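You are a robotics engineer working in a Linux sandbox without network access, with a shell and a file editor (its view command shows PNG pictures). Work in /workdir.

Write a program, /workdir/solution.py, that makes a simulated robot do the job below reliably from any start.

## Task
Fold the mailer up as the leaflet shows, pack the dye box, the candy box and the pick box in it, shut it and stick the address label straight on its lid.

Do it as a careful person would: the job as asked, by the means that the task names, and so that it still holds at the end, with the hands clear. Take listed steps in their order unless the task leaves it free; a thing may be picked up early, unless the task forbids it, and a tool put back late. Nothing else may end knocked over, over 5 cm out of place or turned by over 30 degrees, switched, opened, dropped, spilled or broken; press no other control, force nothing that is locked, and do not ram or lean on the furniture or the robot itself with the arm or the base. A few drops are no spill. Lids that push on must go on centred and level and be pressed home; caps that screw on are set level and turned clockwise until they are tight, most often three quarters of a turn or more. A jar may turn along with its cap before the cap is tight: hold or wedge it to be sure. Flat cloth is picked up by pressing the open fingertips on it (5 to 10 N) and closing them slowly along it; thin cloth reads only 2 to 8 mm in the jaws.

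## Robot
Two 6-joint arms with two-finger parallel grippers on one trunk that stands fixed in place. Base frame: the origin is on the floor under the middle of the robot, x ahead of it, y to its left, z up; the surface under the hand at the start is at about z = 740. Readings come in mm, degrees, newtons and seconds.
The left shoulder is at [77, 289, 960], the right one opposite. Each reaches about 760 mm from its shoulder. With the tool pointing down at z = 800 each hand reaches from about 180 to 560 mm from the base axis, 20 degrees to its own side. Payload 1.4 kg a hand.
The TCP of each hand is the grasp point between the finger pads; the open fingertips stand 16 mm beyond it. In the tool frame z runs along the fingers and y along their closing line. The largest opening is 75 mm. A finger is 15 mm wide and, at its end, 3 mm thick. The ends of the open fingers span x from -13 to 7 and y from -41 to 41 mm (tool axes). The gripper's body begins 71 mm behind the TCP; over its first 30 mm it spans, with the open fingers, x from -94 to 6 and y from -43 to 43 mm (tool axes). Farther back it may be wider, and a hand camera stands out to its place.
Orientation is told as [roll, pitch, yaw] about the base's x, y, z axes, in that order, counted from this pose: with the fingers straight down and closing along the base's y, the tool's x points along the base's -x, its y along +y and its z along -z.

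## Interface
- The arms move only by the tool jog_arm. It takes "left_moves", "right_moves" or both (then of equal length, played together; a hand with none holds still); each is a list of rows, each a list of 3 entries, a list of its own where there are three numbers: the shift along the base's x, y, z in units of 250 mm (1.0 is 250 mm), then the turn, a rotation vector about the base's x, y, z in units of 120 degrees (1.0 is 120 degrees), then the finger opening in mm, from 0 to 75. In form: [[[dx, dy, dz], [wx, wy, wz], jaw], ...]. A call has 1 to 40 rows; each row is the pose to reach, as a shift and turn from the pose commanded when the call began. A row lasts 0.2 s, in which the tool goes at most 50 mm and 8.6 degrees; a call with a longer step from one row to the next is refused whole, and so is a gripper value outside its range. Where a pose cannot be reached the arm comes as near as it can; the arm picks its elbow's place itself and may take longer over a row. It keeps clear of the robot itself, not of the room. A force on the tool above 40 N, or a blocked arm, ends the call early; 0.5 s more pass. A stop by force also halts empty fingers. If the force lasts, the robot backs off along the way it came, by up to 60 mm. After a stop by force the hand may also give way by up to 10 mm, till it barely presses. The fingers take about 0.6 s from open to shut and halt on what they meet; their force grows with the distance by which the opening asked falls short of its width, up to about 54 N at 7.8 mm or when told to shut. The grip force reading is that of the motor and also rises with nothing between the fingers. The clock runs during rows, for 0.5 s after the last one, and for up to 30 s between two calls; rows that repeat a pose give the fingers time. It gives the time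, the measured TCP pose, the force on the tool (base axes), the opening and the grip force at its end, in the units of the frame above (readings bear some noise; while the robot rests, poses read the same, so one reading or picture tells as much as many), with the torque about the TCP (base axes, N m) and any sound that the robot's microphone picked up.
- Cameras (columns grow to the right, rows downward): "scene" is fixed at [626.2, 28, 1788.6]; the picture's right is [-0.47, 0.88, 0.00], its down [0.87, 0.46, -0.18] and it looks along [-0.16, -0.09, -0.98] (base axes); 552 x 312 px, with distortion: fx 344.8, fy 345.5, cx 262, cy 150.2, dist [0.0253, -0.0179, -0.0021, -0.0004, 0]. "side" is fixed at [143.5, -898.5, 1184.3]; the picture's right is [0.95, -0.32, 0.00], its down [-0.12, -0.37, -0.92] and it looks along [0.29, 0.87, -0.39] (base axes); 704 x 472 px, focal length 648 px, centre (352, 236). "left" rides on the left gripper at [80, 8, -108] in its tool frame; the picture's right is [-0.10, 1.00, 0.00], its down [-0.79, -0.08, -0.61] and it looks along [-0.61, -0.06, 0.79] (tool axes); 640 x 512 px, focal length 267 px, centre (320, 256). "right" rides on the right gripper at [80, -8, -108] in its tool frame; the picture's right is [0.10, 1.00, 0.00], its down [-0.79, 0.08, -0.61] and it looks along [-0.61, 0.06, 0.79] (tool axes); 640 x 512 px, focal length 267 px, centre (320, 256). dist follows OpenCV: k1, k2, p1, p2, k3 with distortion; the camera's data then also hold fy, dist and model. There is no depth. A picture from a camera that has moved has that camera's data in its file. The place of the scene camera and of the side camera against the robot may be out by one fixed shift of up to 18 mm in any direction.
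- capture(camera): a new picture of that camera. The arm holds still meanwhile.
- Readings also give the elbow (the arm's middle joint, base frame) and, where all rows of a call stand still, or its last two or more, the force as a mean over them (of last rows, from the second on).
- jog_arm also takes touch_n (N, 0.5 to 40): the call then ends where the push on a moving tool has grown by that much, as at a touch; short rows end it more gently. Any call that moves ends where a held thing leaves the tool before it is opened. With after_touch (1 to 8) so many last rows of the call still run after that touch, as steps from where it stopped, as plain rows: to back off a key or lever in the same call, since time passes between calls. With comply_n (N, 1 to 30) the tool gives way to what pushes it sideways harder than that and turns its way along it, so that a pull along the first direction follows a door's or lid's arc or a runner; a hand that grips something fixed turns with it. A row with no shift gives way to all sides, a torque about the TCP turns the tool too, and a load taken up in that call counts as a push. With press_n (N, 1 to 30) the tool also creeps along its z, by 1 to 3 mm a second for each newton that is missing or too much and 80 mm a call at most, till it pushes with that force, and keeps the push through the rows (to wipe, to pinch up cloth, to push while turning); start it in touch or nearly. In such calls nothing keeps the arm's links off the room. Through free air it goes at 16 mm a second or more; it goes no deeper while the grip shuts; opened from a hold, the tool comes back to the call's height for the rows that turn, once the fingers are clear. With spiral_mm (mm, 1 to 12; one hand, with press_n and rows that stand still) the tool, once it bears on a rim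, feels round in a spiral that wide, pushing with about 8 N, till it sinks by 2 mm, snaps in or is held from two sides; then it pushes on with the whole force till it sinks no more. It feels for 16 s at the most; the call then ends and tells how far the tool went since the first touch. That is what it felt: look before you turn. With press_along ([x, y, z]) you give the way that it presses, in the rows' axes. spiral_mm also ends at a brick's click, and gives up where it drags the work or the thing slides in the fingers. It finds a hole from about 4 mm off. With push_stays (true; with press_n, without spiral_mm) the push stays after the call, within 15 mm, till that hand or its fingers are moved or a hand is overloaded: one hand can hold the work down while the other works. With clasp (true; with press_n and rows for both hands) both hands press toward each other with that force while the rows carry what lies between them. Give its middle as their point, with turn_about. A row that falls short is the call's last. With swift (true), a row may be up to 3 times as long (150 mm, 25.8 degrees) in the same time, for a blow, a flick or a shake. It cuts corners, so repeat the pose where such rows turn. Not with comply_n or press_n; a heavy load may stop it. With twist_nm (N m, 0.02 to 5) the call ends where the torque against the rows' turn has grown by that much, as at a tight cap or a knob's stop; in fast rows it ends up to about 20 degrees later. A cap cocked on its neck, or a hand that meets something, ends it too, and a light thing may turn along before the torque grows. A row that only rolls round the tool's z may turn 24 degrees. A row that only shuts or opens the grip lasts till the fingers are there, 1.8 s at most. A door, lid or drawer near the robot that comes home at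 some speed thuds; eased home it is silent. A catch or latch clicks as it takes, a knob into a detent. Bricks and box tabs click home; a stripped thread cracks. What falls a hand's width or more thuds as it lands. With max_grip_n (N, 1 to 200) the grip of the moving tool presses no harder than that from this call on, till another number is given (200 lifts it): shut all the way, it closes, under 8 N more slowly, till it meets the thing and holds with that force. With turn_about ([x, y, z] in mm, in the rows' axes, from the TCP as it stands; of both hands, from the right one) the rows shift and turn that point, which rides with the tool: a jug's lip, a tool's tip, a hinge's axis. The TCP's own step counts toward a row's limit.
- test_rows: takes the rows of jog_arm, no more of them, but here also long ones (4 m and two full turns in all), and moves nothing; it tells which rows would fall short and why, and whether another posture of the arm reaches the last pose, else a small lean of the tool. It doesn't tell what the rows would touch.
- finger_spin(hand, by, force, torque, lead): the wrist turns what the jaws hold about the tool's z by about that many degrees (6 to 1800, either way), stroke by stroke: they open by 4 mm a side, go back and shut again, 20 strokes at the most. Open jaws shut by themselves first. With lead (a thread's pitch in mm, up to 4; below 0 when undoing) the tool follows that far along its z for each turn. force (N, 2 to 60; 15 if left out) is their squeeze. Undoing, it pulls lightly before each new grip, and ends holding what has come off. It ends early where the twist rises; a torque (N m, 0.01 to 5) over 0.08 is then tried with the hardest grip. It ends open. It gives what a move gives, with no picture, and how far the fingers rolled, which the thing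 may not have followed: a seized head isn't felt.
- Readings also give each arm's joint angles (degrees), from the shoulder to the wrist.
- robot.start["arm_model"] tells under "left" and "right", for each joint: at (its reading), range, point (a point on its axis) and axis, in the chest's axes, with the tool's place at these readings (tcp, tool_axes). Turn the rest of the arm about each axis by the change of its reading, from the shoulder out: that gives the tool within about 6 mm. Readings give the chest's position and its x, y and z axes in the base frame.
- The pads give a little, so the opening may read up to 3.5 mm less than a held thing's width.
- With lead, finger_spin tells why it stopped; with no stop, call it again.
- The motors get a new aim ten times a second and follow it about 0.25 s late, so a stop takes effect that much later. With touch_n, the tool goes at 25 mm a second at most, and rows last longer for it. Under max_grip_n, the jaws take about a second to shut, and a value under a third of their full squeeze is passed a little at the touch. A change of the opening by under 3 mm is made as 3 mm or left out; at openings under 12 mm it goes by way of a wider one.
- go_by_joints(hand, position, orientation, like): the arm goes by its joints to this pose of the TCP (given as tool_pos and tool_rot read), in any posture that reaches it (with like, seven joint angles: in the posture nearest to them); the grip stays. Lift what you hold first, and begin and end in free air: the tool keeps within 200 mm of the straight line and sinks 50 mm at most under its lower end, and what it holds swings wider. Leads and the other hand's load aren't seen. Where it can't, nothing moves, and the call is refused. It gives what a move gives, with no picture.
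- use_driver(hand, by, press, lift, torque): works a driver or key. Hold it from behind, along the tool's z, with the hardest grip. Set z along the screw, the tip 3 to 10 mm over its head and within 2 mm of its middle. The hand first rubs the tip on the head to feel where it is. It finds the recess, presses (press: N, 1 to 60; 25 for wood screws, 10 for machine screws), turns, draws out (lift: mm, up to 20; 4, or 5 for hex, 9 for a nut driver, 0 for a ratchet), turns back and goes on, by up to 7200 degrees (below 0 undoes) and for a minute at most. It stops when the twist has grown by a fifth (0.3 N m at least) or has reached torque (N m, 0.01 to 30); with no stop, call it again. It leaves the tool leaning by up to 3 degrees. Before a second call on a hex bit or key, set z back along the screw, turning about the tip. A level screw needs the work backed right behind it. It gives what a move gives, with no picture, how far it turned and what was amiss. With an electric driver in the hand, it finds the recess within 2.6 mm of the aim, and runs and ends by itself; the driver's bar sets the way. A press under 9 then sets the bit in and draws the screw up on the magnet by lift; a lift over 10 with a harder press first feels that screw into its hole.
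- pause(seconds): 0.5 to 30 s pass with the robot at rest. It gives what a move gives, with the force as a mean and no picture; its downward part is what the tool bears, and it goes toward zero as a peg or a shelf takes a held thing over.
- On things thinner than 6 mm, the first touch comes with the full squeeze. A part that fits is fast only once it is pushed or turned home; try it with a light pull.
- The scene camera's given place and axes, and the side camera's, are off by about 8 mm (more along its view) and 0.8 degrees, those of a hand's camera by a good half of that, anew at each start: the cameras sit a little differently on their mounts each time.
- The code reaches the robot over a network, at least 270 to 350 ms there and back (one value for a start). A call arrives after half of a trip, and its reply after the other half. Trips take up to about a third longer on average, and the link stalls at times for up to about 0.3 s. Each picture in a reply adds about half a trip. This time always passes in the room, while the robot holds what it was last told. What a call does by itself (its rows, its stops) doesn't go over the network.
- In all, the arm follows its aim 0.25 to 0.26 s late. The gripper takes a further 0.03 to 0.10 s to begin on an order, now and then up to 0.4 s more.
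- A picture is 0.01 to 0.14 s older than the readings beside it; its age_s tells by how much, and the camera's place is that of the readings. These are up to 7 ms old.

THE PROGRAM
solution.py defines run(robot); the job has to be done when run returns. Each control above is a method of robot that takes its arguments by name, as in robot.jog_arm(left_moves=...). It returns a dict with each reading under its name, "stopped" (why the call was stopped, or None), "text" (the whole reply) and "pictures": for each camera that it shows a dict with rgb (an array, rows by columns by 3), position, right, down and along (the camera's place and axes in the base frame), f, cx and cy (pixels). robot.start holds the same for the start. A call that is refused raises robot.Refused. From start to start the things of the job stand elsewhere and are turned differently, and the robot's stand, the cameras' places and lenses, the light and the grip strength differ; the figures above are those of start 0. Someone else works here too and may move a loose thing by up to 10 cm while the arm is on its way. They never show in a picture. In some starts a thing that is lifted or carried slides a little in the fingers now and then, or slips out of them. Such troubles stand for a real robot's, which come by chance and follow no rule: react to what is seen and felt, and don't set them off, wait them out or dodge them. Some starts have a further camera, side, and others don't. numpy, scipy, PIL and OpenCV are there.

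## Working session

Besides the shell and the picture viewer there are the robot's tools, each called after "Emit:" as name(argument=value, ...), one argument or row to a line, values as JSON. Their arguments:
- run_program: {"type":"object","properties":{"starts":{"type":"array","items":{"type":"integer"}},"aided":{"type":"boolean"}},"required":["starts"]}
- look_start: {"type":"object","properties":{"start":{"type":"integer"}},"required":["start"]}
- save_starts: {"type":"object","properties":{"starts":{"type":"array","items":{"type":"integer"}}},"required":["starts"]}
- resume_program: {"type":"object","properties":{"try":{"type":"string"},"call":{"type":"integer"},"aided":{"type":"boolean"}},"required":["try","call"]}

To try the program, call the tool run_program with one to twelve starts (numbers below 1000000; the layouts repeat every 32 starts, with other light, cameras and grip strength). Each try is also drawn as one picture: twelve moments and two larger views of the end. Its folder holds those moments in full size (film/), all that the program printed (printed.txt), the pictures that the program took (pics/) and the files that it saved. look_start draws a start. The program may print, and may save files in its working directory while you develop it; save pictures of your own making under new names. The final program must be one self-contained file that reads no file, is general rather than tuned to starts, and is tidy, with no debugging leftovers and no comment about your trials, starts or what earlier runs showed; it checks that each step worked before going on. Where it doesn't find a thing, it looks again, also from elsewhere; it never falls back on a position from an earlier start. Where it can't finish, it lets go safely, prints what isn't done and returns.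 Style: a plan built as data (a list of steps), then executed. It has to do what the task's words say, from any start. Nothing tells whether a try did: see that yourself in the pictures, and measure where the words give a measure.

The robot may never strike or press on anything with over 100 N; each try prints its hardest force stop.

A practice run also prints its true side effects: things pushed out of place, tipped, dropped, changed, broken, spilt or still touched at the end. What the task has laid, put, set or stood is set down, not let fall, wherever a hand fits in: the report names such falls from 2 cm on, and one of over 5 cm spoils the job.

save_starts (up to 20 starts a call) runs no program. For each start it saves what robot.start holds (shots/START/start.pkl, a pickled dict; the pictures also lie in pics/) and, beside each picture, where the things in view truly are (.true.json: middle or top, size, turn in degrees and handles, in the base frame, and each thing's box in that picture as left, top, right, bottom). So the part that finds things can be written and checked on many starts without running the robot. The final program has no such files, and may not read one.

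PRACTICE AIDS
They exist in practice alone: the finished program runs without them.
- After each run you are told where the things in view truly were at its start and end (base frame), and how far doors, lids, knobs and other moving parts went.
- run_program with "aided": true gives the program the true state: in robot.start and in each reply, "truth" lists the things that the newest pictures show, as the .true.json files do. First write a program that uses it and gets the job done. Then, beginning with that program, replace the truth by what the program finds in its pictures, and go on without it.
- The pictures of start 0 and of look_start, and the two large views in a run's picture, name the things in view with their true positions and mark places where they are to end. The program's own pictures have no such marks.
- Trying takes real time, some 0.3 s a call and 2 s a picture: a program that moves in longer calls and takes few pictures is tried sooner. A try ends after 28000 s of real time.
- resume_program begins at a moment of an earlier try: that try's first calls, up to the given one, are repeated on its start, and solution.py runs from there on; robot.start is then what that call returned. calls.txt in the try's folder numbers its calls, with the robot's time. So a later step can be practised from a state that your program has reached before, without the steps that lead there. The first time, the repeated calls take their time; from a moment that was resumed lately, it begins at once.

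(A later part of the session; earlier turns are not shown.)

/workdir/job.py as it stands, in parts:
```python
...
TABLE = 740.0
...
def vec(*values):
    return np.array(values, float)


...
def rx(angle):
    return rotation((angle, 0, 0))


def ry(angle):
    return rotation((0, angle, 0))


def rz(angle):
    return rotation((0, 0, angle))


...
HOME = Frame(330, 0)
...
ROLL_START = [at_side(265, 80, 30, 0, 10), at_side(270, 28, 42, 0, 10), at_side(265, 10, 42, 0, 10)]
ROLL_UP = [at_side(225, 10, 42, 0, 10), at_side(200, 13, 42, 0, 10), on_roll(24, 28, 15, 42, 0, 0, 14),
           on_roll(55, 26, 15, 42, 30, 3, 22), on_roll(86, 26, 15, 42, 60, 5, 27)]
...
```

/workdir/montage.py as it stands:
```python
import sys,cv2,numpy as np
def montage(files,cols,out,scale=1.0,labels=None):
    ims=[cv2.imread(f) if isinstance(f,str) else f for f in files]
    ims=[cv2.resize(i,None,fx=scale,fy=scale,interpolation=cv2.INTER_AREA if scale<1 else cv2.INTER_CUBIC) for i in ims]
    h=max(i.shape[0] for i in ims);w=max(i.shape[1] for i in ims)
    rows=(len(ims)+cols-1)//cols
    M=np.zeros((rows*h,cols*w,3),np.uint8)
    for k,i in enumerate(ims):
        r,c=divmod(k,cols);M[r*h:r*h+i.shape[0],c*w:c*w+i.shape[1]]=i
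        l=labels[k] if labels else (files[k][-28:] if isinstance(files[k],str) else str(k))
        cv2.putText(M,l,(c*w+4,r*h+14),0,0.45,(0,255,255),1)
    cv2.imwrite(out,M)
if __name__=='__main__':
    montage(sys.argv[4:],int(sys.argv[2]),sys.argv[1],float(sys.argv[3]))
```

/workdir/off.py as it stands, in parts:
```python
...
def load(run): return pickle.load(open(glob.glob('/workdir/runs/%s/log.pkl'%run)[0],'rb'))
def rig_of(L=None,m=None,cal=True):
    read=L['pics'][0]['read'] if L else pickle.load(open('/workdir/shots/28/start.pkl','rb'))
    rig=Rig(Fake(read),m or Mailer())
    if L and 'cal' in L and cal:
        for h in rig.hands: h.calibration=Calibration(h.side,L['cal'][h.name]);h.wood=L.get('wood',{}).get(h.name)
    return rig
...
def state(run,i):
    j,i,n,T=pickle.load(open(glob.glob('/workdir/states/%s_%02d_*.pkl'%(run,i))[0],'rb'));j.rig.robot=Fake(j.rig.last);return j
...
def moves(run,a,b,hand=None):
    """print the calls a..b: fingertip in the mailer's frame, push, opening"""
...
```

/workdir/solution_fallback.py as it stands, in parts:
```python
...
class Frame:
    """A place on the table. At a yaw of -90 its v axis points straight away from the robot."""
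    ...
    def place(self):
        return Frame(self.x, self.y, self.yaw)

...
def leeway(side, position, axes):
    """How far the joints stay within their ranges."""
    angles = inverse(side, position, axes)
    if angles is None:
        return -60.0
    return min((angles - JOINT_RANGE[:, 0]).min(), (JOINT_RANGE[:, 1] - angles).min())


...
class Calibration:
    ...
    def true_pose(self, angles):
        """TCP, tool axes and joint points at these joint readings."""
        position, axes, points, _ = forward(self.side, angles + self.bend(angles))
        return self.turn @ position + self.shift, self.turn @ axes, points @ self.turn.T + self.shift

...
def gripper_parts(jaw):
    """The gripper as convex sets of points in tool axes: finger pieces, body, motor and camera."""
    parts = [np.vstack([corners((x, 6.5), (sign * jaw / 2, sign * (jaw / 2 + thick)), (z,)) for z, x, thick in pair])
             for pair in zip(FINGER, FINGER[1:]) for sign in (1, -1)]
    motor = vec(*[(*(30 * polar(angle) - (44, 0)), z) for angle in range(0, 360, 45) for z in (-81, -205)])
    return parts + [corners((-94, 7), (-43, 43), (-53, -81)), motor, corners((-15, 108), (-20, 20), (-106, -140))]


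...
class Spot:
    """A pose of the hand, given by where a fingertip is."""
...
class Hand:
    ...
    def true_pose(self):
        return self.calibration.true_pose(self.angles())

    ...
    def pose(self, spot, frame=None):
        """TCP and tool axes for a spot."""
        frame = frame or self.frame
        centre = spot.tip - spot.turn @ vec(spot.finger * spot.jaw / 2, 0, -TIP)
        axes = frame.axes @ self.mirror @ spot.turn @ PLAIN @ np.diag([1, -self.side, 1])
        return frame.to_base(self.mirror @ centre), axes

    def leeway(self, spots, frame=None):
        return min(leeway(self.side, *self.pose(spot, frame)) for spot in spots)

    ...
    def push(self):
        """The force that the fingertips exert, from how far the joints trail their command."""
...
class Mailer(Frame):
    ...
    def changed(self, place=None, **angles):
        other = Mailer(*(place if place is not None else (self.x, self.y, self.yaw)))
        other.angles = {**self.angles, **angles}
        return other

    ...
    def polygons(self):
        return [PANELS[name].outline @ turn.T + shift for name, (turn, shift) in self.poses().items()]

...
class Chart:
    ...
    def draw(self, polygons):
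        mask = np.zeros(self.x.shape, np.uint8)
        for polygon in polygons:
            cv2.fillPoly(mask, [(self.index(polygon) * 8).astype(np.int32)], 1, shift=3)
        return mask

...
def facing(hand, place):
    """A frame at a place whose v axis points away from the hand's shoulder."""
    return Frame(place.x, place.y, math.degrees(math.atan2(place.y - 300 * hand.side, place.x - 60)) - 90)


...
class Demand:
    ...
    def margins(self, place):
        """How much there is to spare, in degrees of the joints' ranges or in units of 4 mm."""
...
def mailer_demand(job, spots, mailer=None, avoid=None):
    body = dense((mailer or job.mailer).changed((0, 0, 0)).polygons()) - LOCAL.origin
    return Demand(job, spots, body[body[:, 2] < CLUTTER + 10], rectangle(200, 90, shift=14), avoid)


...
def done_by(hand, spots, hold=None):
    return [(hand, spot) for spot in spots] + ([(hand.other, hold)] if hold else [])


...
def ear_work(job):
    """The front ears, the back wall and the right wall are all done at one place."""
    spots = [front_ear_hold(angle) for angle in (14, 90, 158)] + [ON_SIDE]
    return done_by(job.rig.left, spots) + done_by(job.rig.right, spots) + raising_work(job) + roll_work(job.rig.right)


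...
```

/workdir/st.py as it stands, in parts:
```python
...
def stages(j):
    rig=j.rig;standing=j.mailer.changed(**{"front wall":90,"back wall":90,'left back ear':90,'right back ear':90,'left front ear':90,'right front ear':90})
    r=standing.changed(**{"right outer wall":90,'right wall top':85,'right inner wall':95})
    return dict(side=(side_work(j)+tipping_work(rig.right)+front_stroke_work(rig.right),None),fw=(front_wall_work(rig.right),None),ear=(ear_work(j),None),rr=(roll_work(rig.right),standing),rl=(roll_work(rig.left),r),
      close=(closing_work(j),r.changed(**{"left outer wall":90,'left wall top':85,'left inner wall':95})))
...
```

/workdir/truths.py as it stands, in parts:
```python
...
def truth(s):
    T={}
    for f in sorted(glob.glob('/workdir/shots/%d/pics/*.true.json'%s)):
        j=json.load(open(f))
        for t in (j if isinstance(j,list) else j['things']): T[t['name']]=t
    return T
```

```bash
cd /workdir; cat src/d_view2.py; cat > t.py <<'E'
from off import *
L=load('135_start27');ms=L['moves']
moves('135_start27',378,386)
m=[m for m in ms if m['n']==382][0];rig=rig_of(L);rig.last=m['read'];h=rig.right
pos,axes,joints=h.true_pose();print(pos,joints)
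for p in gripper_parts(0)[-3:]:
    q=p@axes.T+pos;print(q[q[:,2].argsort()[:3]].round())
t=truths.truth(27);print({k:(v.get('centre'),v.get('size'),v.get('yaw')) for k,v in t.items() if not k.startswith('mailer ')})
E
python3 t.py
```

```text
# ---------------------------------------------------------------- the table, the boxes and the label

BOX_HEIGHT = 16
BOXES = {"pick box": (90, 45), "candy box": (80, 50), "dye box": (85, 52)}
LABEL, LABEL_HEIGHT = 95, 75
CLUTTER = 75        # what stands on the table is taken to be this high
TRUNK = 150.0       # the robot's own foot reaches this far ahead


def wood_colour(views, blank):
    """Red, blue and light of the table round the blank, as one camera shows them."""
    chart = Chart(cell=8.0)
    shape = chart.draw(blank.polygons())
    ring = cv2.dilate(shape, np.ones((11, 11))) > cv2.dilate(shape, np.ones((5, 5)))
    pixels = [np.dstack([chart.lay(view, image) for image in (view.red, view.blue, view.light)])
              [ring & (chart.lay(view, view.open) > 0.9)] for view in views]
    return np.median(np.vstack(pixels), axis=0)


def tints(view):
    """How much redder, bluer and lighter than the table each pixel is."""
    return view.red - view.wood[0], view.blue - view.wood[1], view.light / view.wood[2]


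def bare(view):
    """Pixels that show the table or the card."""
    red, blue, light = tints(view)
    return ((np.abs(red - 0.06) < 0.19) & (np.abs(blue + 0.02) < 0.21) & (light > 0.25)) | (view.card > 0)


def box_colour(view, name):
    red, blue, light = tints(view)
    return {"pick box": (red > 0.15) & (blue < np.minimum(-0.2, 0.5 - 1.4 * red)), "candy box": (red < -0.28) & (blue < 0.2),
            "dye box": (red > -0.2) & (blue > np.maximum(0.38, 0.25 + 0.5 * red)) & ((light > 0.3) | (red > 0.2))}[name]


def find_box(views, name, chart):
    """A box that lies on the table, known by its size, its colour and the eye printed on it: its place, or None."""
    length, width = BOXES[name]
    table = chart.merge(views, bare, BOX_HEIGHT - 4)
    other = chart.merge(views, lambda view: ~bare(view), BOX_HEIGHT - 4)
    colour = chart.merge(views, lambda view: box_colour(view, name), BOX_HEIGHT - 4)
    eye = chart.merge(views, lambda view: tints(view)[1] > 0.22, BOX_HEIGHT)
    top = [rectangle(length + 2, width + 2)]
    layers = [(other, 1, top, []), (np.minimum(2 * colour, 1), 0.6, top, []), (table, 0.8, [rectangle(length + 26, width + 26)], top),
              (np.minimum(1.5 * eye, 1), 0.5, [rectangle(20, 20) + (0.27 * length, 0, 0)], [])]
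    place, _ = chart.match(layers, range(0, 360, 6))
    place, shares = chart.match(layers, place.yaw + np.arange(-4, 5, 2))
    return place if (shares > (0.55, 0.3, 0.45, 0.35)).all() else None


def white(view, least=0.65):
    """Pixels that show the label, with its print filled in."""
    _, blue, light = tints(view)
    return cv2.morphologyEx(((blue > 0.27) & (light > least)).astype(np.uint8), cv2.MORPH_CLOSE, np.ones((7, 7)))


def sheet_layers(paper):
    sheet = [rectangle(LABEL, LABEL)]
    return [(paper, 1, sheet, []), (paper, -1, [rectangle(LABEL + 24, LABEL + 24)], sheet)]


def find_label(views, chart):
    """The label on its feeder: its place (v points from its free end to the feeder), or None."""
    dark = chart.merge(views, lambda view: (tints(view)[2] < 0.55) & ~bare(view), LABEL_HEIGHT)
    layers = sheet_layers(chart.merge(views, white, LABEL_HEIGHT))
    layers.append((dark, 0.6, [rectangle(120, 118, shift=35)], [rectangle(LABEL, LABEL)]))
    place, _ = chart.match(layers, range(-138, -41, 6))
    place, (inside, outside, feeder) = chart.match(layers, place.yaw + np.arange(-4, 4.1, 0.5))
    return place if inside - outside > 0.45 and feeder > 0.1 else None


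def find_label_over(view, mailer, height):
    """The label at some height over the mailer: its place, or None."""
    chart = Chart.around(mailer, 130, 1.5)
    paper = chart.merge([view], lambda view: white(view, 0.3), height)
    place, (inside, outside) = chart.match(sheet_layers(paper), mailer.yaw + np.arange(-42, 43, 1.5))
    return place if inside - outside > 0.45 else None


def signed_distance(mask, cell):
    return ((ndimage.distance_transform_edt(mask) - ndimage.distance_transform_edt(mask == 0)) * cell).astype(np.float32)


def box_outline(name, place, margin=0):
    return place.to_base(rectangle(BOXES[name][0] + 2 * margin, BOXES[name][1] + 2 * margin))


class Table:
    """Where the table top is and what stands on it, apart from the mailer and the boxes."""

    def __init__(self, views, blank, boxes, label):
        self.chart = chart = Chart()
        free = (chart.merge(views, bare) > 0.4) | (cv2.dilate(chart.draw(blank.polygons()), np.ones((3, 3))) > 0)
        pieces, _ = ndimage.label(ndimage.binary_opening(free, np.ones((3, 3))))
        free = pieces == np.bincount(pieces.ravel())[1:].argmax() + 1
        self.front = max(TRUNK, np.median([row[cells].min() for row, cells in zip(chart.x, free) if cells.sum() > 50]))
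        top = np.zeros(free.shape, np.uint8)
        cv2.fillConvexPoly(top, cv2.convexHull(cv2.findNonZero((free & (chart.x >= self.front)).astype(np.uint8))), 1)
        loose = chart.draw([box_outline(name, place, 15) for name, place in boxes.items()])
        inner = ndimage.binary_erosion(top, iterations=3) & (loose == 0)
        blue = ndimage.median_filter(np.where(loose, 0.1, chart.merge(views, lambda view: np.clip(tints(view)[1], -0.05, 0.5))), 3)
        pale = (ndimage.white_tophat(blue, 30) > 0.11) & (cv2.dilate(chart.draw(blank.polygons()), np.ones((7, 7))) == 0)
        covered = ndimage.binary_opening(inner & (~free | pale & (blue > 0.1)), np.ones((2, 2)))
        feeder = chart.draw([label.to_base(rectangle(LABEL, LABEL)), label.to_base(rectangle(120, 118, shift=35))])
        self.taken = ndimage.binary_opening(ndimage.binary_closing(covered, np.ones((12, 12))), np.ones((7, 7))) | (feeder > 0)
        self.to_things, self.to_edge = signed_distance(~self.taken, chart.cell), signed_distance(top, chart.cell)

    def clutter(self):
        """Points on top of what stands on the table."""
        points = np.dstack([self.chart.x, self.chart.y, np.full_like(self.chart.x, TABLE + CLUTTER)])
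        return points[::7, ::7][self.taken[::7, ::7]]

    def clear_of(self, polygons):
        """A function that tells how far points are from these polygons."""
        distances = signed_distance(self.chart.draw(polygons) == 0, self.chart.cell)
        return lambda points: sample(distances, self.chart.index(points), 500.0) if polygons else np.full(len(points), 500.0)

    def room(self, points):
        """How far these points are from the nearest thing that stands on the table."""
        return sample(self.to_things, self.chart.index(points), 500.0)

    def inset(self, points):
        """How far within the table's edge these points are."""
        return sample(self.to_edge, self.chart.index(points), -100.0)
378 817 travel:411  r tip [ 131.3 -109.5  170.1] jaw 0.0 push [-0. -0.  0.] F [ 0.  0. -1.]  
380 820 travel:411  r tip [268.5 -14.8  79.4] jaw 0.0 push [-2. -3.  1.] F [-1.  0. -0.]  
381 822 roll:1782  r tip [271.4 -22.1  29.2] jaw 0.0 push [-4.  2. -5.] F [-2.  0.  1.]  
382 823 roll:1783  r tip [266.  -19.7  21.6] jaw 0.0 push [-17.   3. -26.] F [-13. -12.  28.]  
383 825 roll:1784  l tip [99.9 25.9 23.5] jaw 2.1 push [ -3.   9. -17.] F [-3.  1.  8.] r tip [246.6 -12.8  20. ] jaw 0.0 push [0. 0. 0.] F [-5.  2. 13.]  stopped in row 4 (right hand): the force
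384 827 grip:417  l tip [101.8  26.3  23.5] jaw 2.1 push [ -3.   9. -17.] F [-1.  1.  7.] r tip [236.6 -18.2  35.7] jaw 38.0 push [ -9.   8. -23.] F [-12.   2.  25.]  
385 829 nudge:420  r tip [308.4 -27.9  77.1] jaw 39.9 push [-0.  1.  1.] F [ 0. -0. -2.]  
386 830 anchor:501   
[ 324.9 -316.2  773. ] [[  56.7 -299.5  958.9]
 [  74.9 -307.8  959.3]
 [ 217.3 -374.2 1171.4]
 [ 358.4 -437.7  972.2]
 [ 344.3 -430.8  899.9]
 [ 344.3 -430.8  899.9]]
[[ 316. -384.  780.]
 [ 415. -385.  799.]
 [ 312. -403.  800.]]
[[ 360. -394.  819.]
 [ 338. -387.  821.]
 [ 380. -388.  829.]]
[[ 206. -403.  815.]
 [ 327. -404.  838.]
 [ 201. -426.  839.]]
{'mailer': ([320.0, -134.0, 741.0], [206.0, 118.0, 3.0], -99.0), 'dye box': ([214.0, 136.0, 748.0], [85.0, 52.0, 16.0], 129.0), 'candy box': ([519.0, 64.0, 748.0], [80.0, 50.0, 16.0], -149.0), 'pick box': ([203.0, -453.0, 748.0], [90.0, 45.0, 16.0], 71.0), 'address label': ([449.0, -407.0, 815.0], [95.0, 95.0, 0.0], -101.0)}
```

```bash
cd /workdir; cat st.py; cat > t.py <<'E'
from off import *
j=state('135_start27',14);print(j.mailer.place(),j.label)
h=j.rig.right
for sp in ROLL_START+ROLL_UP[:2]:
    d=mailer_demand(j,[(h,sp)]);print(sp.tip,d.margins(j.mailer))
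m=j.mailer.changed(**{'back wall':0})
print(mailer_demand(j,ear_work(j),m).margins(j.mailer))
t=j.table;im=np.dstack([t.taken*255,(t.to_edge>0)*80,t.chart.draw(m.polygons())*255]).astype(np.uint8)
cv2.imwrite('v/a.png',cv2.resize(im,None,fx=3,fy=3,interpolation=cv2.INTER_NEAREST))
E
python3 t.py
```

```text
from off import *
scenes=pickle.load(open('v/scenes.pkl','rb'))
def mk(s):
    j=Job(Fake(pickle.load(open('/workdir/shots/28/start.pkl','rb'))));b,j.boxes,j.label,j.table=copy.deepcopy(scenes[s]);j.mailer.put(b);return j
def stages(j):
    rig=j.rig;standing=j.mailer.changed(**{"front wall":90,"back wall":90,'left back ear':90,'right back ear':90,'left front ear':90,'right front ear':90})
    r=standing.changed(**{"right outer wall":90,'right wall top':85,'right inner wall':95})
    return dict(side=(side_work(j)+tipping_work(rig.right)+front_stroke_work(rig.right),None),fw=(front_wall_work(rig.right),None),ear=(ear_work(j),None),rr=(roll_work(rig.right),standing),rl=(roll_work(rig.left),r),
      close=(closing_work(j),r.changed(**{"left outer wall":90,'left wall top':85,'left inner wall':95})))
if __name__=='__main__':
  for s in range(32):
    j=mk(s);free=j.table.clear_of([]);place=j.mailer;out='%2d f%.0f L%.0f,%.0f'%(s,j.table.front,j.label.x,j.label.y)
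    for n,(work,m) in stages(j).items():
        if len(sys.argv)>1 and n not in sys.argv[1:]: continue
        d=mailer_demand(j,work,m,free);place=best_station(j,d,place);g=d.margins(place)
        out+=' |%s %.0f,%.0f,%.0f '%(n,place.x,place.y,place.yaw)+' '.join('%s%.0f'%(k,v) for k,v in zip('RHBLFIS',g) if v<6)
    print(out,flush=True)
Frame(x=np.float64(345.4058715441432), y=np.float64(-38.4345373609734), yaw=np.float64(-89.6645828408173)) Frame(x=np.float64(450.0), y=np.float64(-402.3064019404359), yaw=np.float64(-104.0))
[265. -20.  80.] [48.2 14.7  7.  38.6 43.5 60.9 34.3]
[270. -20.  28.] [46.6 -2.1  7.  34.1 43.5 60.9  7.2]
[265. -20.  10.] [46.4 -3.   7.  17.9 43.5 60.9  6.2]
[225. -20.  10.] [45.3 -1.1  7.  26.5 43.5 60.9  6.1]
[200. -20.  13.] [45.1  2.9  7.  32.4 43.5 60.9  6.1]
[ 6.2 -3.   1.  15.6 43.5 60.9  1.3]
```

View /workdir/v/a.png

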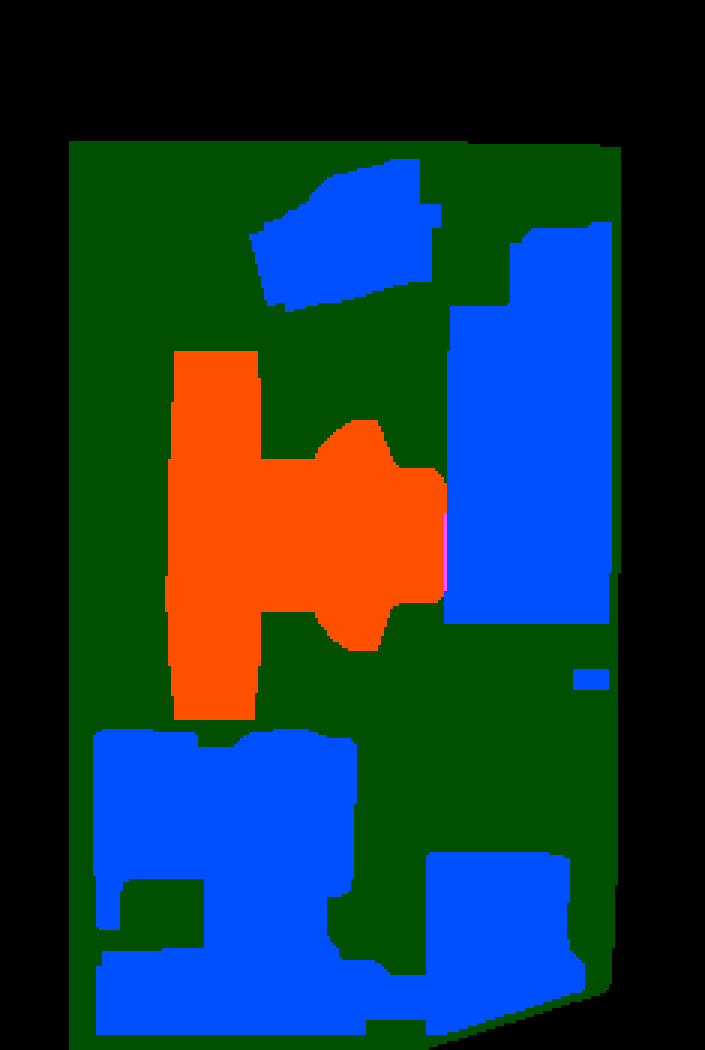

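```bash
cd /workdir; cat > t.py <<'E'
from off import *
j=state('135_start27',14)
h=j.rig.right
for lean in (42,36):
  for back,yaw,v in ((10,0,-20),(18,0,-20),(27,0,-20),(27,0,0),(10,0,-40),(10,15,-20),(10,25,-20),(10,-15,-20),(18,15,-20),(18,15,-30),(18,25,-20)):
    sps=[Spot((u,v,z),rx(back)@ry(lean)@rz(yaw)) for u,z in ((270,28),(265,10),(225,10))]
    d=mailer_demand(j,done_by(h,sps));print(lean,back,yaw,v,d.margins(j.mailer)[[0,1,3,6]])
E
python3 t.py; python3 st.py ear
```

```text
42 10 0 -20 [45.3 -3.  17.9  6.1]
42 18 0 -20 [41.6 -1.5 17.4  2.6]
42 27 0 -20 [33.9  1.4 14.6 -0.4]
42 27 0 0 [38.2 -0.6 10.7  4.6]
42 10 0 -40 [44.   2.  15.6  1.1]
42 10 15 -20 [45.2 -2.  19.5  6.6]
42 10 25 -20 [45.2  1.  21.   8. ]
42 10 -15 -20 [45.5 -1.8 17.1  6.1]
42 18 15 -20 [39.6  1.1  9.5  3.8]
42 18 15 -30 [37.4  2.6 11.4  1.3]
42 18 25 -20 [38.1  4.3  5.6  5.5]
36 10 0 -20 [45.6 -2.7 26.9  6. ]
36 18 0 -20 [37.9 -0.7 26.5  2. ]
36 27 0 -20 [29.7  2.8 17.6 -1.4]
36 27 0 0 [34.1  1.2 20.1  3.6]
36 10 0 -40 [40.8  2.4 25.4  1.8]
36 10 15 -20 [44.  -0.6 27.1  6.1]
36 10 25 -20 [42.7  2.1 31.1  7.4]
36 10 -15 -20 [46.5 -1.3 31.5  5.6]
36 18 15 -20 [36.2  2.5 26.7  2.9]
36 18 15 -30 [33.9  3.9 25.8  0.4]
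36 18 25 -20 [34.8  5.5 27.   4.6]
 0 f240 L566,-368 |ear 415,-34,-90 
 1 f188 L430,-349 |ear 376,71,-84 H3 B4
 2 f156 L466,-403 |ear 356,11,-90 H3 B6 S3
 3 f244 L546,-272 |ear 382,-19,-90 
 4 f160 L518,-384 |ear 351,-8,-87 B5 S4
 5 f240 L598,-414 |ear 390,-60,-90 
 6 f184 L566,-320 |ear 371,-49,-90 
 7 f184 L566,-400 |ear 375,-52,-90 
 8 f200 L546,-352 |ear 375,-41,-90 
 9 f228 L610,-427 |ear 409,-75,-90 
10 f236 L590,-324 |ear 377,-52,-90 
11 f196 L570,-403 |ear 377,-52,-90 
12 f150 L522,-310 |ear 350,0,-87 B4 S4
13 f200 L590,-324 |ear 375,-26,-90 
14 f244 L538,-388 |ear 394,-98,-93 
15 f348 L706,-409 |ear 423,-68,-90 
16 f304 L690,-429 |ear 416,-79,-90 
17 f248 L634,-251 |ear 417,-11,-90 
18 f244 L570,-323 |ear 376,-49,-90 
19 f150 L426,-350 |ear 384,82,-72 H3 B4
20 f244 L646,-427 |ear 388,-60,-90 
21 f340 L654,-308 |ear 440,-38,-90 
22 f300 L706,-408 |ear 425,-64,-90 
23 f244 L638,-417 |ear 400,-68,-90 
24 f192 L486,-352 |ear 361,41,-90 H4 S5
25 f196 L562,-319 |ear 383,-49,-90 
26 f240 L614,-344 |ear 384,-56,-90 
27 f150 L450,-402 |ear 340,-26,-92 H2 B3 S1
28 f240 L554,-284 |ear 378,-41,-90 
29 f150 L454,-253 |ear 331,34,-90 R6 H1 S-1
30 f240 L574,-271 |ear 415,38,-90 
31 f192 L478,-277 |ear 351,4,-90 H2 S2
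```

```bash
cd /workdir; grep -n "def drag_box" -A32 old/src_134/j_pack.py; grep -n "def rake\|def hook" -A30 old/src_134/j_pack.py; grep -h "drag_box\|Could not\|FAILED" runs/135_start{0,5}/printed.txt | cut -c1-200; cat ed.py
```

```text
112:def rake(job, hand, name):
113-    """Draws a far box toward the shoulder with the fingertips."""
114-    frame = facing(hand, job.boxes[name])
115-    behind = frame.to_local(box_outline(name, job.boxes[name]))[:, 1].max() + 16
116-    pull = np.clip(math.hypot(frame.x - 60, frame.y - 300 * hand.side) - 450, 50, 130) + 16
117-    spots = [Spot((0, behind, 4), rx(lean), 36).raised() for lean in range(10, 46, 3)]
118-    spot = next((spot for spot in spots if hand.leeway([spot, spot.shifted(z=40)], frame) > 2), spots[-1])
119-    with hand.working_in(frame):
120-        hand.travel(spot.shifted(v=-60, z=100))
121-        hand.go(spot.shifted(z=40), rest=1)
122-        hand.go(spot, speed=40, rest=1)
123-        hand.go(spot.shifted(v=-pull), speed=40, rest=1)
124-        hand.go(spot.shifted(v=14 - pull), spot.shifted(v=14 - pull, z=80), speed=80)
125-    job.boxes[name] = Frame(*frame.to_base((0, 16 - pull, 0))[:2], job.boxes[name].yaw)
126-
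127-
128-def packing_demands(job, hand, name):
129-    """What each of the two grips asks by which a box can go straight into the mailer."""
130-    near = job.table.clear_of(others(job, name))
131-    return {flip: box_demand(job, hand, name, packing_grip(name, flip), near) for flip in (0, 180)}
132-
133-
134-def best_parking(job, hand, name, area):
135-    """A grip on a box and a place for it outside an area, from where it can be packed; None if it is too far to take."""
136-    here, near, outside = job.boxes[name], job.table.clear_of(others(job, name)), job.table.clear_of(area)
137-    grips = [box_grip(name, lean, flip) for lean in range(-40, 41, 10) for flip in (0, 180)]
138-    takes = sorted(((demand.cost(here) + 20 * (1 - grip.turn[2, 2]), grip, demand) for grip in grips
139-                    for demand in [box_demand(job, hand, name, grip, near)] if demand.margins(here)[0] > 2), key=lambda take: take[0])
140-    if not takes:
141-        return None
142-    packing, outline, options = packing_demands(job, hand, name), dense([rectangle(*BOXES[name])], 30), []
   drag_box p88 ('candy box', Frame(x=np.float64(664.1324323241848), y=np.float64(240.73195166854254), yaw=np.int64(210)))
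   drag_box p90 ('candy box', Frame(x=np.float64(666.6324323241848), y=np.float64(243.23195166854254), yaw=np.int64(210)))
   drag_box p92 ('candy box', Frame(x=np.float64(669.1324323241848), y=np.float64(243.23195166854254), yaw=np.int64(210)))
   drag_box p94 ('candy box', Frame(x=np.float64(671.6324323241848), y=np.float64(240.73195166854254), yaw=np.int64(210)))
   drag_box p96 ('candy box', Frame(x=np.float64(674.1324323241848), y=np.float64(240.73195166854254), yaw=np.int64(210)))
Could not pack the candy box: a pose is out of reach
Could not pack the candy box: a pose is out of reach
FAILED 17 n 604 RuntimeError('step') []
   drag_box p24 ('candy box', Frame(x=np.float64(571.0), y=np.float64(72.59437837702785), yaw=np.int64(98)))
   drag_box p81 ('candy box', Frame(x=np.float64(676.3649589077779), y=np.float64(152.4107206349523), yaw=np.int64(160)))
   drag_box p82 ('candy box', Frame(x=np.float64(678.8649589077779), y=np.float64(152.4107206349523), yaw=np.int64(160)))
   drag_box p83 ('candy box', Frame(x=np.float64(683.8649589077779), y=np.float64(149.9107206349523), yaw=np.int64(160)))
   drag_box p84 ('candy box', Frame(x=np.float64(686.3649589077779), y=np.float64(149.9107206349523), yaw=np.int64(160)))
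   drag_box p85 ('candy box', Frame(x=np.float64(688.8649589077779), y=np.float64(149.9107206349523), yaw=np.int64(160)))
   drag_box p86 ('candy box', Frame(x=np.float64(688.8649589077779), y=np.float64(149.9107206349523), yaw=np.int64(160)))
   drag_box p87 ('candy box', Frame(x=np.float64(688.8649589077779), y=np.float64(149.9107206349523), yaw=np.int64(160)))
   drag_box p88 ('candy box', Frame(x=np.float64(688.8649589077779), y=np.float64(149.9107206349523), yaw=np.int64(160)))
Could not pack the candy box: the candy box cannot be set aside
   drag_box p91 ('candy box', Frame(x=np.float64(688.8649589077779), y=np.float64(152.4107206349523), yaw=np.int64(160)))
   drag_box p92 ('candy box', Frame(x=np.float64(693.8649589077779), y=np.float64(147.4107206349523), yaw=np.int64(160)))
   drag_box p93 ('candy box', Frame(x=np.float64(691.3649589077779), y=np.float64(149.9107206349523), yaw=np.int64(160)))
   drag_box p94 ('candy box', Frame(x=np.float64(696.3649589077779), y=np.float64(147.4107206349523), yaw=np.int64(160)))
   drag_box p95 ('candy box', Frame(x=np.float64(673.8649589077779), y=np.float64(147.4107206349523), yaw=np.int64(160)))
   drag_box p96 ('candy box', Frame(x=np.float64(676.3649589077779), y=np.float64(147.4107206349523), yaw=np.int64(160)))
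   drag_box p97 ('candy box', Frame(x=np.float64(681.3649589077779), y=np.float64(144.9107206349523), yaw=np.int64(160)))
   drag_box p98 ('candy box', Frame(x=np.float64(683.8649589077779), y=np.float64(144.9107206349523), yaw=np.int64(160)))
Could not pack the candy box: the candy box cannot be set aside
FAILED 17 n 673 RuntimeError('step') []
def sub(f,a,b):
    f='/workdir/src/'+f;s=open(f).read();assert s.count(a)==1,(f,s.count(a),a);open(f,'w').write(s.replace(a,b,1))
def between(f,a,b,new):
    f='/workdir/src/'+f;s=open(f).read();i=s.index(a);k=s.index(b,i+1) if b else len(s);open(f,'w').write(s[:i]+new+s[k:])
```

```bash
cd /workdir; cat > t.py <<'E'
from off import *
for run,cnt in (('135_start0',6),('135_start5',13),('135_start9',6),('135_start27',6),('135_start15',6)):
    L=load(run);rig=rig_of(L);ms=L['moves'];k0=[k for k,m in enumerate(ms) if any(w.startswith('drag_box') for w in m['where'])][:cnt]
    print(run)
    for k in k0:
        m=ms[k];rig.last=m['read'];name='left' if np.abs(vec(*m['read']['left_tool_pos'])-ms[k-1]['read']['left_tool_pos']).max()>.3 else 'right';h=getattr(rig,name);h.frame=HOME;h.aim=ms[k+1]['aim'][name]
        pos,axes,_=h.true_pose();tip=pos+16*axes[:,2]
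        p=[p for p in L['pics'] if p['n']<m['n']][-1];t=[x for x in p['truth'] if 'box' in x['name'] and np.hypot(*(vec(*x['centre'][:2])-tip[:2]))<130]
        print('  ',m['n'],name[0],tip.round(),'lean %.0f'%np.degrees(np.arccos(-axes[2,2])),'push',h.push().round(),vec(*m['read'][name+'_contact_force']).round(),[(x['centre'],x['yaw']) for x in t][:1])
E
python3 t.py
```

```text
135_start0
   518 l [738. 255. 830.] lean 45 push [-0. -0. -0.] [-8.  0. -1.] [([745.0, 258.0, 748.0], 33.0)]
   519 l [737. 256. 775.] lean 44 push [-2.  6. -4.] [-9. -0.  2.] [([745.0, 258.0, 748.0], 33.0)]
   520 l [741. 256. 763.] lean 46 push [ 1. -5. -3.] [-7.  0.  5.] [([745.0, 258.0, 748.0], 33.0)]
   521 l [740. 256. 762.] lean 45 push [ 0. -2. -4.] [-8.  0.  5.] [([745.0, 258.0, 748.0], 33.0)]
   522 l [742. 256. 762.] lean 46 push [ 0. -3. -3.] [-8.  1.  5.] [([745.0, 258.0, 748.0], 33.0)]
   523 l [743. 256. 762.] lean 46 push [ 1. -4. -4.] [3. 0. 6.] [([745.0, 258.0, 748.0], 33.0)]
135_start5
   66 l [658. 113. 839.] lean 36 push [  5. -13.   1.] [-3.  1. -0.] [([579.0, 206.0, 748.0], -121.0)]
   67 l [643. 117. 776.] lean 29 push [-1.  3. -3.] [-1. -0.  2.] [([579.0, 206.0, 748.0], -121.0)]
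   68 l [643. 118. 757.] lean 29 push [ 1. -3. -0.] [ 7. -2.  3.] [([579.0, 206.0, 748.0], -121.0)]
   69 l [643. 118. 757.] lean 29 push [ 1. -2. -2.] [-6.  3.  2.] [([579.0, 206.0, 748.0], -121.0)]
   70 l [643. 118. 756.] lean 29 push [ 0.  0. -4.] [-4.  0.  4.] [([579.0, 206.0, 748.0], -121.0)]
   71 l [643. 118. 756.] lean 29 push [ 0.  0. -4.] [ 2. -0.  5.] [([579.0, 206.0, 748.0], -121.0)]
   72 l [579.  75. 757.] lean 32 push [ 1. -7.  1.] [ 5. -1.  4.] [([649.0, 111.0, 748.0], -82.0)]
   73 l [574.  74. 826.] lean 30 push [ 2. -5.  6.] [-0.  0. -2.] [([649.0, 111.0, 748.0], -82.0)]
   493 l [717. 169. 829.] lean 44 push [-3.  5. -3.] [ 3. -2.  0.] [([726.0, 162.0, 748.0], -21.0)]
   494 l [720. 169. 776.] lean 45 push [-3.  5. -4.] [-1. -0.  3.] [([726.0, 162.0, 748.0], -21.0)]
   495 l [724. 168. 762.] lean 46 push [ 2. -6. -1.] [-7.  0.  3.] [([726.0, 162.0, 748.0], -21.0)]
   496 l [724. 168. 762.] lean 46 push [ 1. -2. -3.] [-9.  0.  5.] [([726.0, 162.0, 748.0], -21.0)]
   497 r [ 331. -339.  941.] lean 0 push [ 0. -0. -3.] [-0. -1. -0.] []
135_start9
   65 l [640.  33. 835.] lean 41 push [ 0. -1. -3.] [-9.  4. -0.] [([630.0, 153.0, 748.0], -175.0)]
   66 l [636.  35. 776.] lean 40 push [-1.  3. -4.] [ 0. -0.  1.] [([630.0, 153.0, 748.0], -175.0)]
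   67 l [637.  35. 759.] lean 40 push [ 1. -3. -1.] [ 1. -0.  4.] [([630.0, 153.0, 748.0], -175.0)]
   68 r [ 331. -340.  939.] lean 0 push [-0. -1.  1.] [ 1. -1. -0.] []
   69 l [637.  34. 758.] lean 39 push [-0.  0. -4.] [-8.  3.  6.] [([630.0, 153.0, 748.0], -175.0)]
   70 l [637.  34. 757.] lean 39 push [-0.  1. -5.] [-9.  3.  6.] [([630.0, 153.0, 748.0], -175.0)]
135_start27
   48 r [ 204. -450.  828.] lean 5 push [ 0. -0. -1.] [ 2. -3. -1.] [([203.0, -453.0, 748.0], 71.0)]
   49 r [ 203. -449.  772.] lean 5 push [ 0. -0. -3.] [-0. -1.  2.] [([203.0, -453.0, 748.0], 71.0)]
   50 r [ 203. -449.  758.] lean 5 push [0. 2. 3.] [ 0. -2. -1.] [([203.0, -453.0, 748.0], 71.0)]
   51 r [ 203. -449.  758.] lean 5 push [ 1.  0. -6.] [-0.  1.  3.] [([203.0, -453.0, 748.0], 71.0)]
   52 r [ 248. -467.  758.] lean 5 push [-0.  0. -5.] [-3.  1.  2.] [([203.0, -453.0, 748.0], 71.0)]
   53 r [ 250. -467.  825.] lean 4 push [-1.  0.  7.] [-0. -2. -2.] [([203.0, -453.0, 748.0], 71.0)]
135_start15
   63 l [686. 109. 833.] lean 41 push [ 0. -2. -1.] [-5.  2.  0.] [([632.0, 191.0, 748.0], -180.0)]
   64 l [683. 110. 775.] lean 39 push [-1.  3. -3.] [0. 0. 2.] [([632.0, 191.0, 748.0], -180.0)]
   65 l [682. 109. 758.] lean 39 push [ 1. -3. -1.] [ 4. -0.  1.] [([632.0, 191.0, 748.0], -180.0)]
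   66 l [682. 110. 757.] lean 39 push [ 0. -2. -2.] [-8.  2.  2.] [([632.0, 191.0, 748.0], -180.0)]
   67 l [682. 110. 757.] lean 39 push [-0.  0. -4.] [-10.   3.   3.] [([632.0, 191.0, 748.0], -180.0)]
   68 r [ 332. -338.  939.] lean 0 push [ 0. -1.  2.] [ 1. -0.  0.] []
```

```bash
cd /workdir; cat > t.py <<'E'
from off import *
rig=rig_of();h=rig.left
for r in (560,600,640,680,700,720,740,760):
    fr=facing(h,Frame(60+r*.98,300-r*.2));out=''
    for yaw in (0,45,-45,90,-90):
        ok=[]
        for lean in range(20,76,5):
            sp=Spot((0,0,8),rx(lean)@rz(yaw),0);pos,ax=h.pose(sp,fr)
            low=min((p@ax.T+pos)[:,2].min() for p in gripper_parts(0)[-3:])-TABLE
            if h.leeway([sp],fr)>4 and low>12: ok.append(lean)
        out+=' | yaw %d: %s'%(yaw,(ok[0],ok[-1]) if ok else None)
    print(r,out)
E
python3 t.py
```

```text
560  | yaw 0: (20, 45) | yaw 45: (20, 50) | yaw -45: (20, 50) | yaw 90: (20, 55) | yaw -90: (20, 55)
600  | yaw 0: (25, 45) | yaw 45: (25, 50) | yaw -45: (25, 50) | yaw 90: (20, 55) | yaw -90: (20, 55)
640  | yaw 0: (35, 45) | yaw 45: (35, 50) | yaw -45: (35, 50) | yaw 90: (30, 55) | yaw -90: (30, 55)
680  | yaw 0: (45, 45) | yaw 45: (45, 50) | yaw -45: (45, 50) | yaw 90: (40, 55) | yaw -90: (40, 55)
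700  | yaw 0: None | yaw 45: (50, 50) | yaw -45: (50, 50) | yaw 90: (45, 55) | yaw -90: (45, 55)
720  | yaw 0: None | yaw 45: None | yaw -45: None | yaw 90: (50, 55) | yaw -90: (50, 55)
740  | yaw 0: None | yaw 45: None | yaw -45: None | yaw 90: None | yaw -90: None
760  | yaw 0: None | yaw 45: None | yaw -45: None | yaw 90: None | yaw -90: None
```

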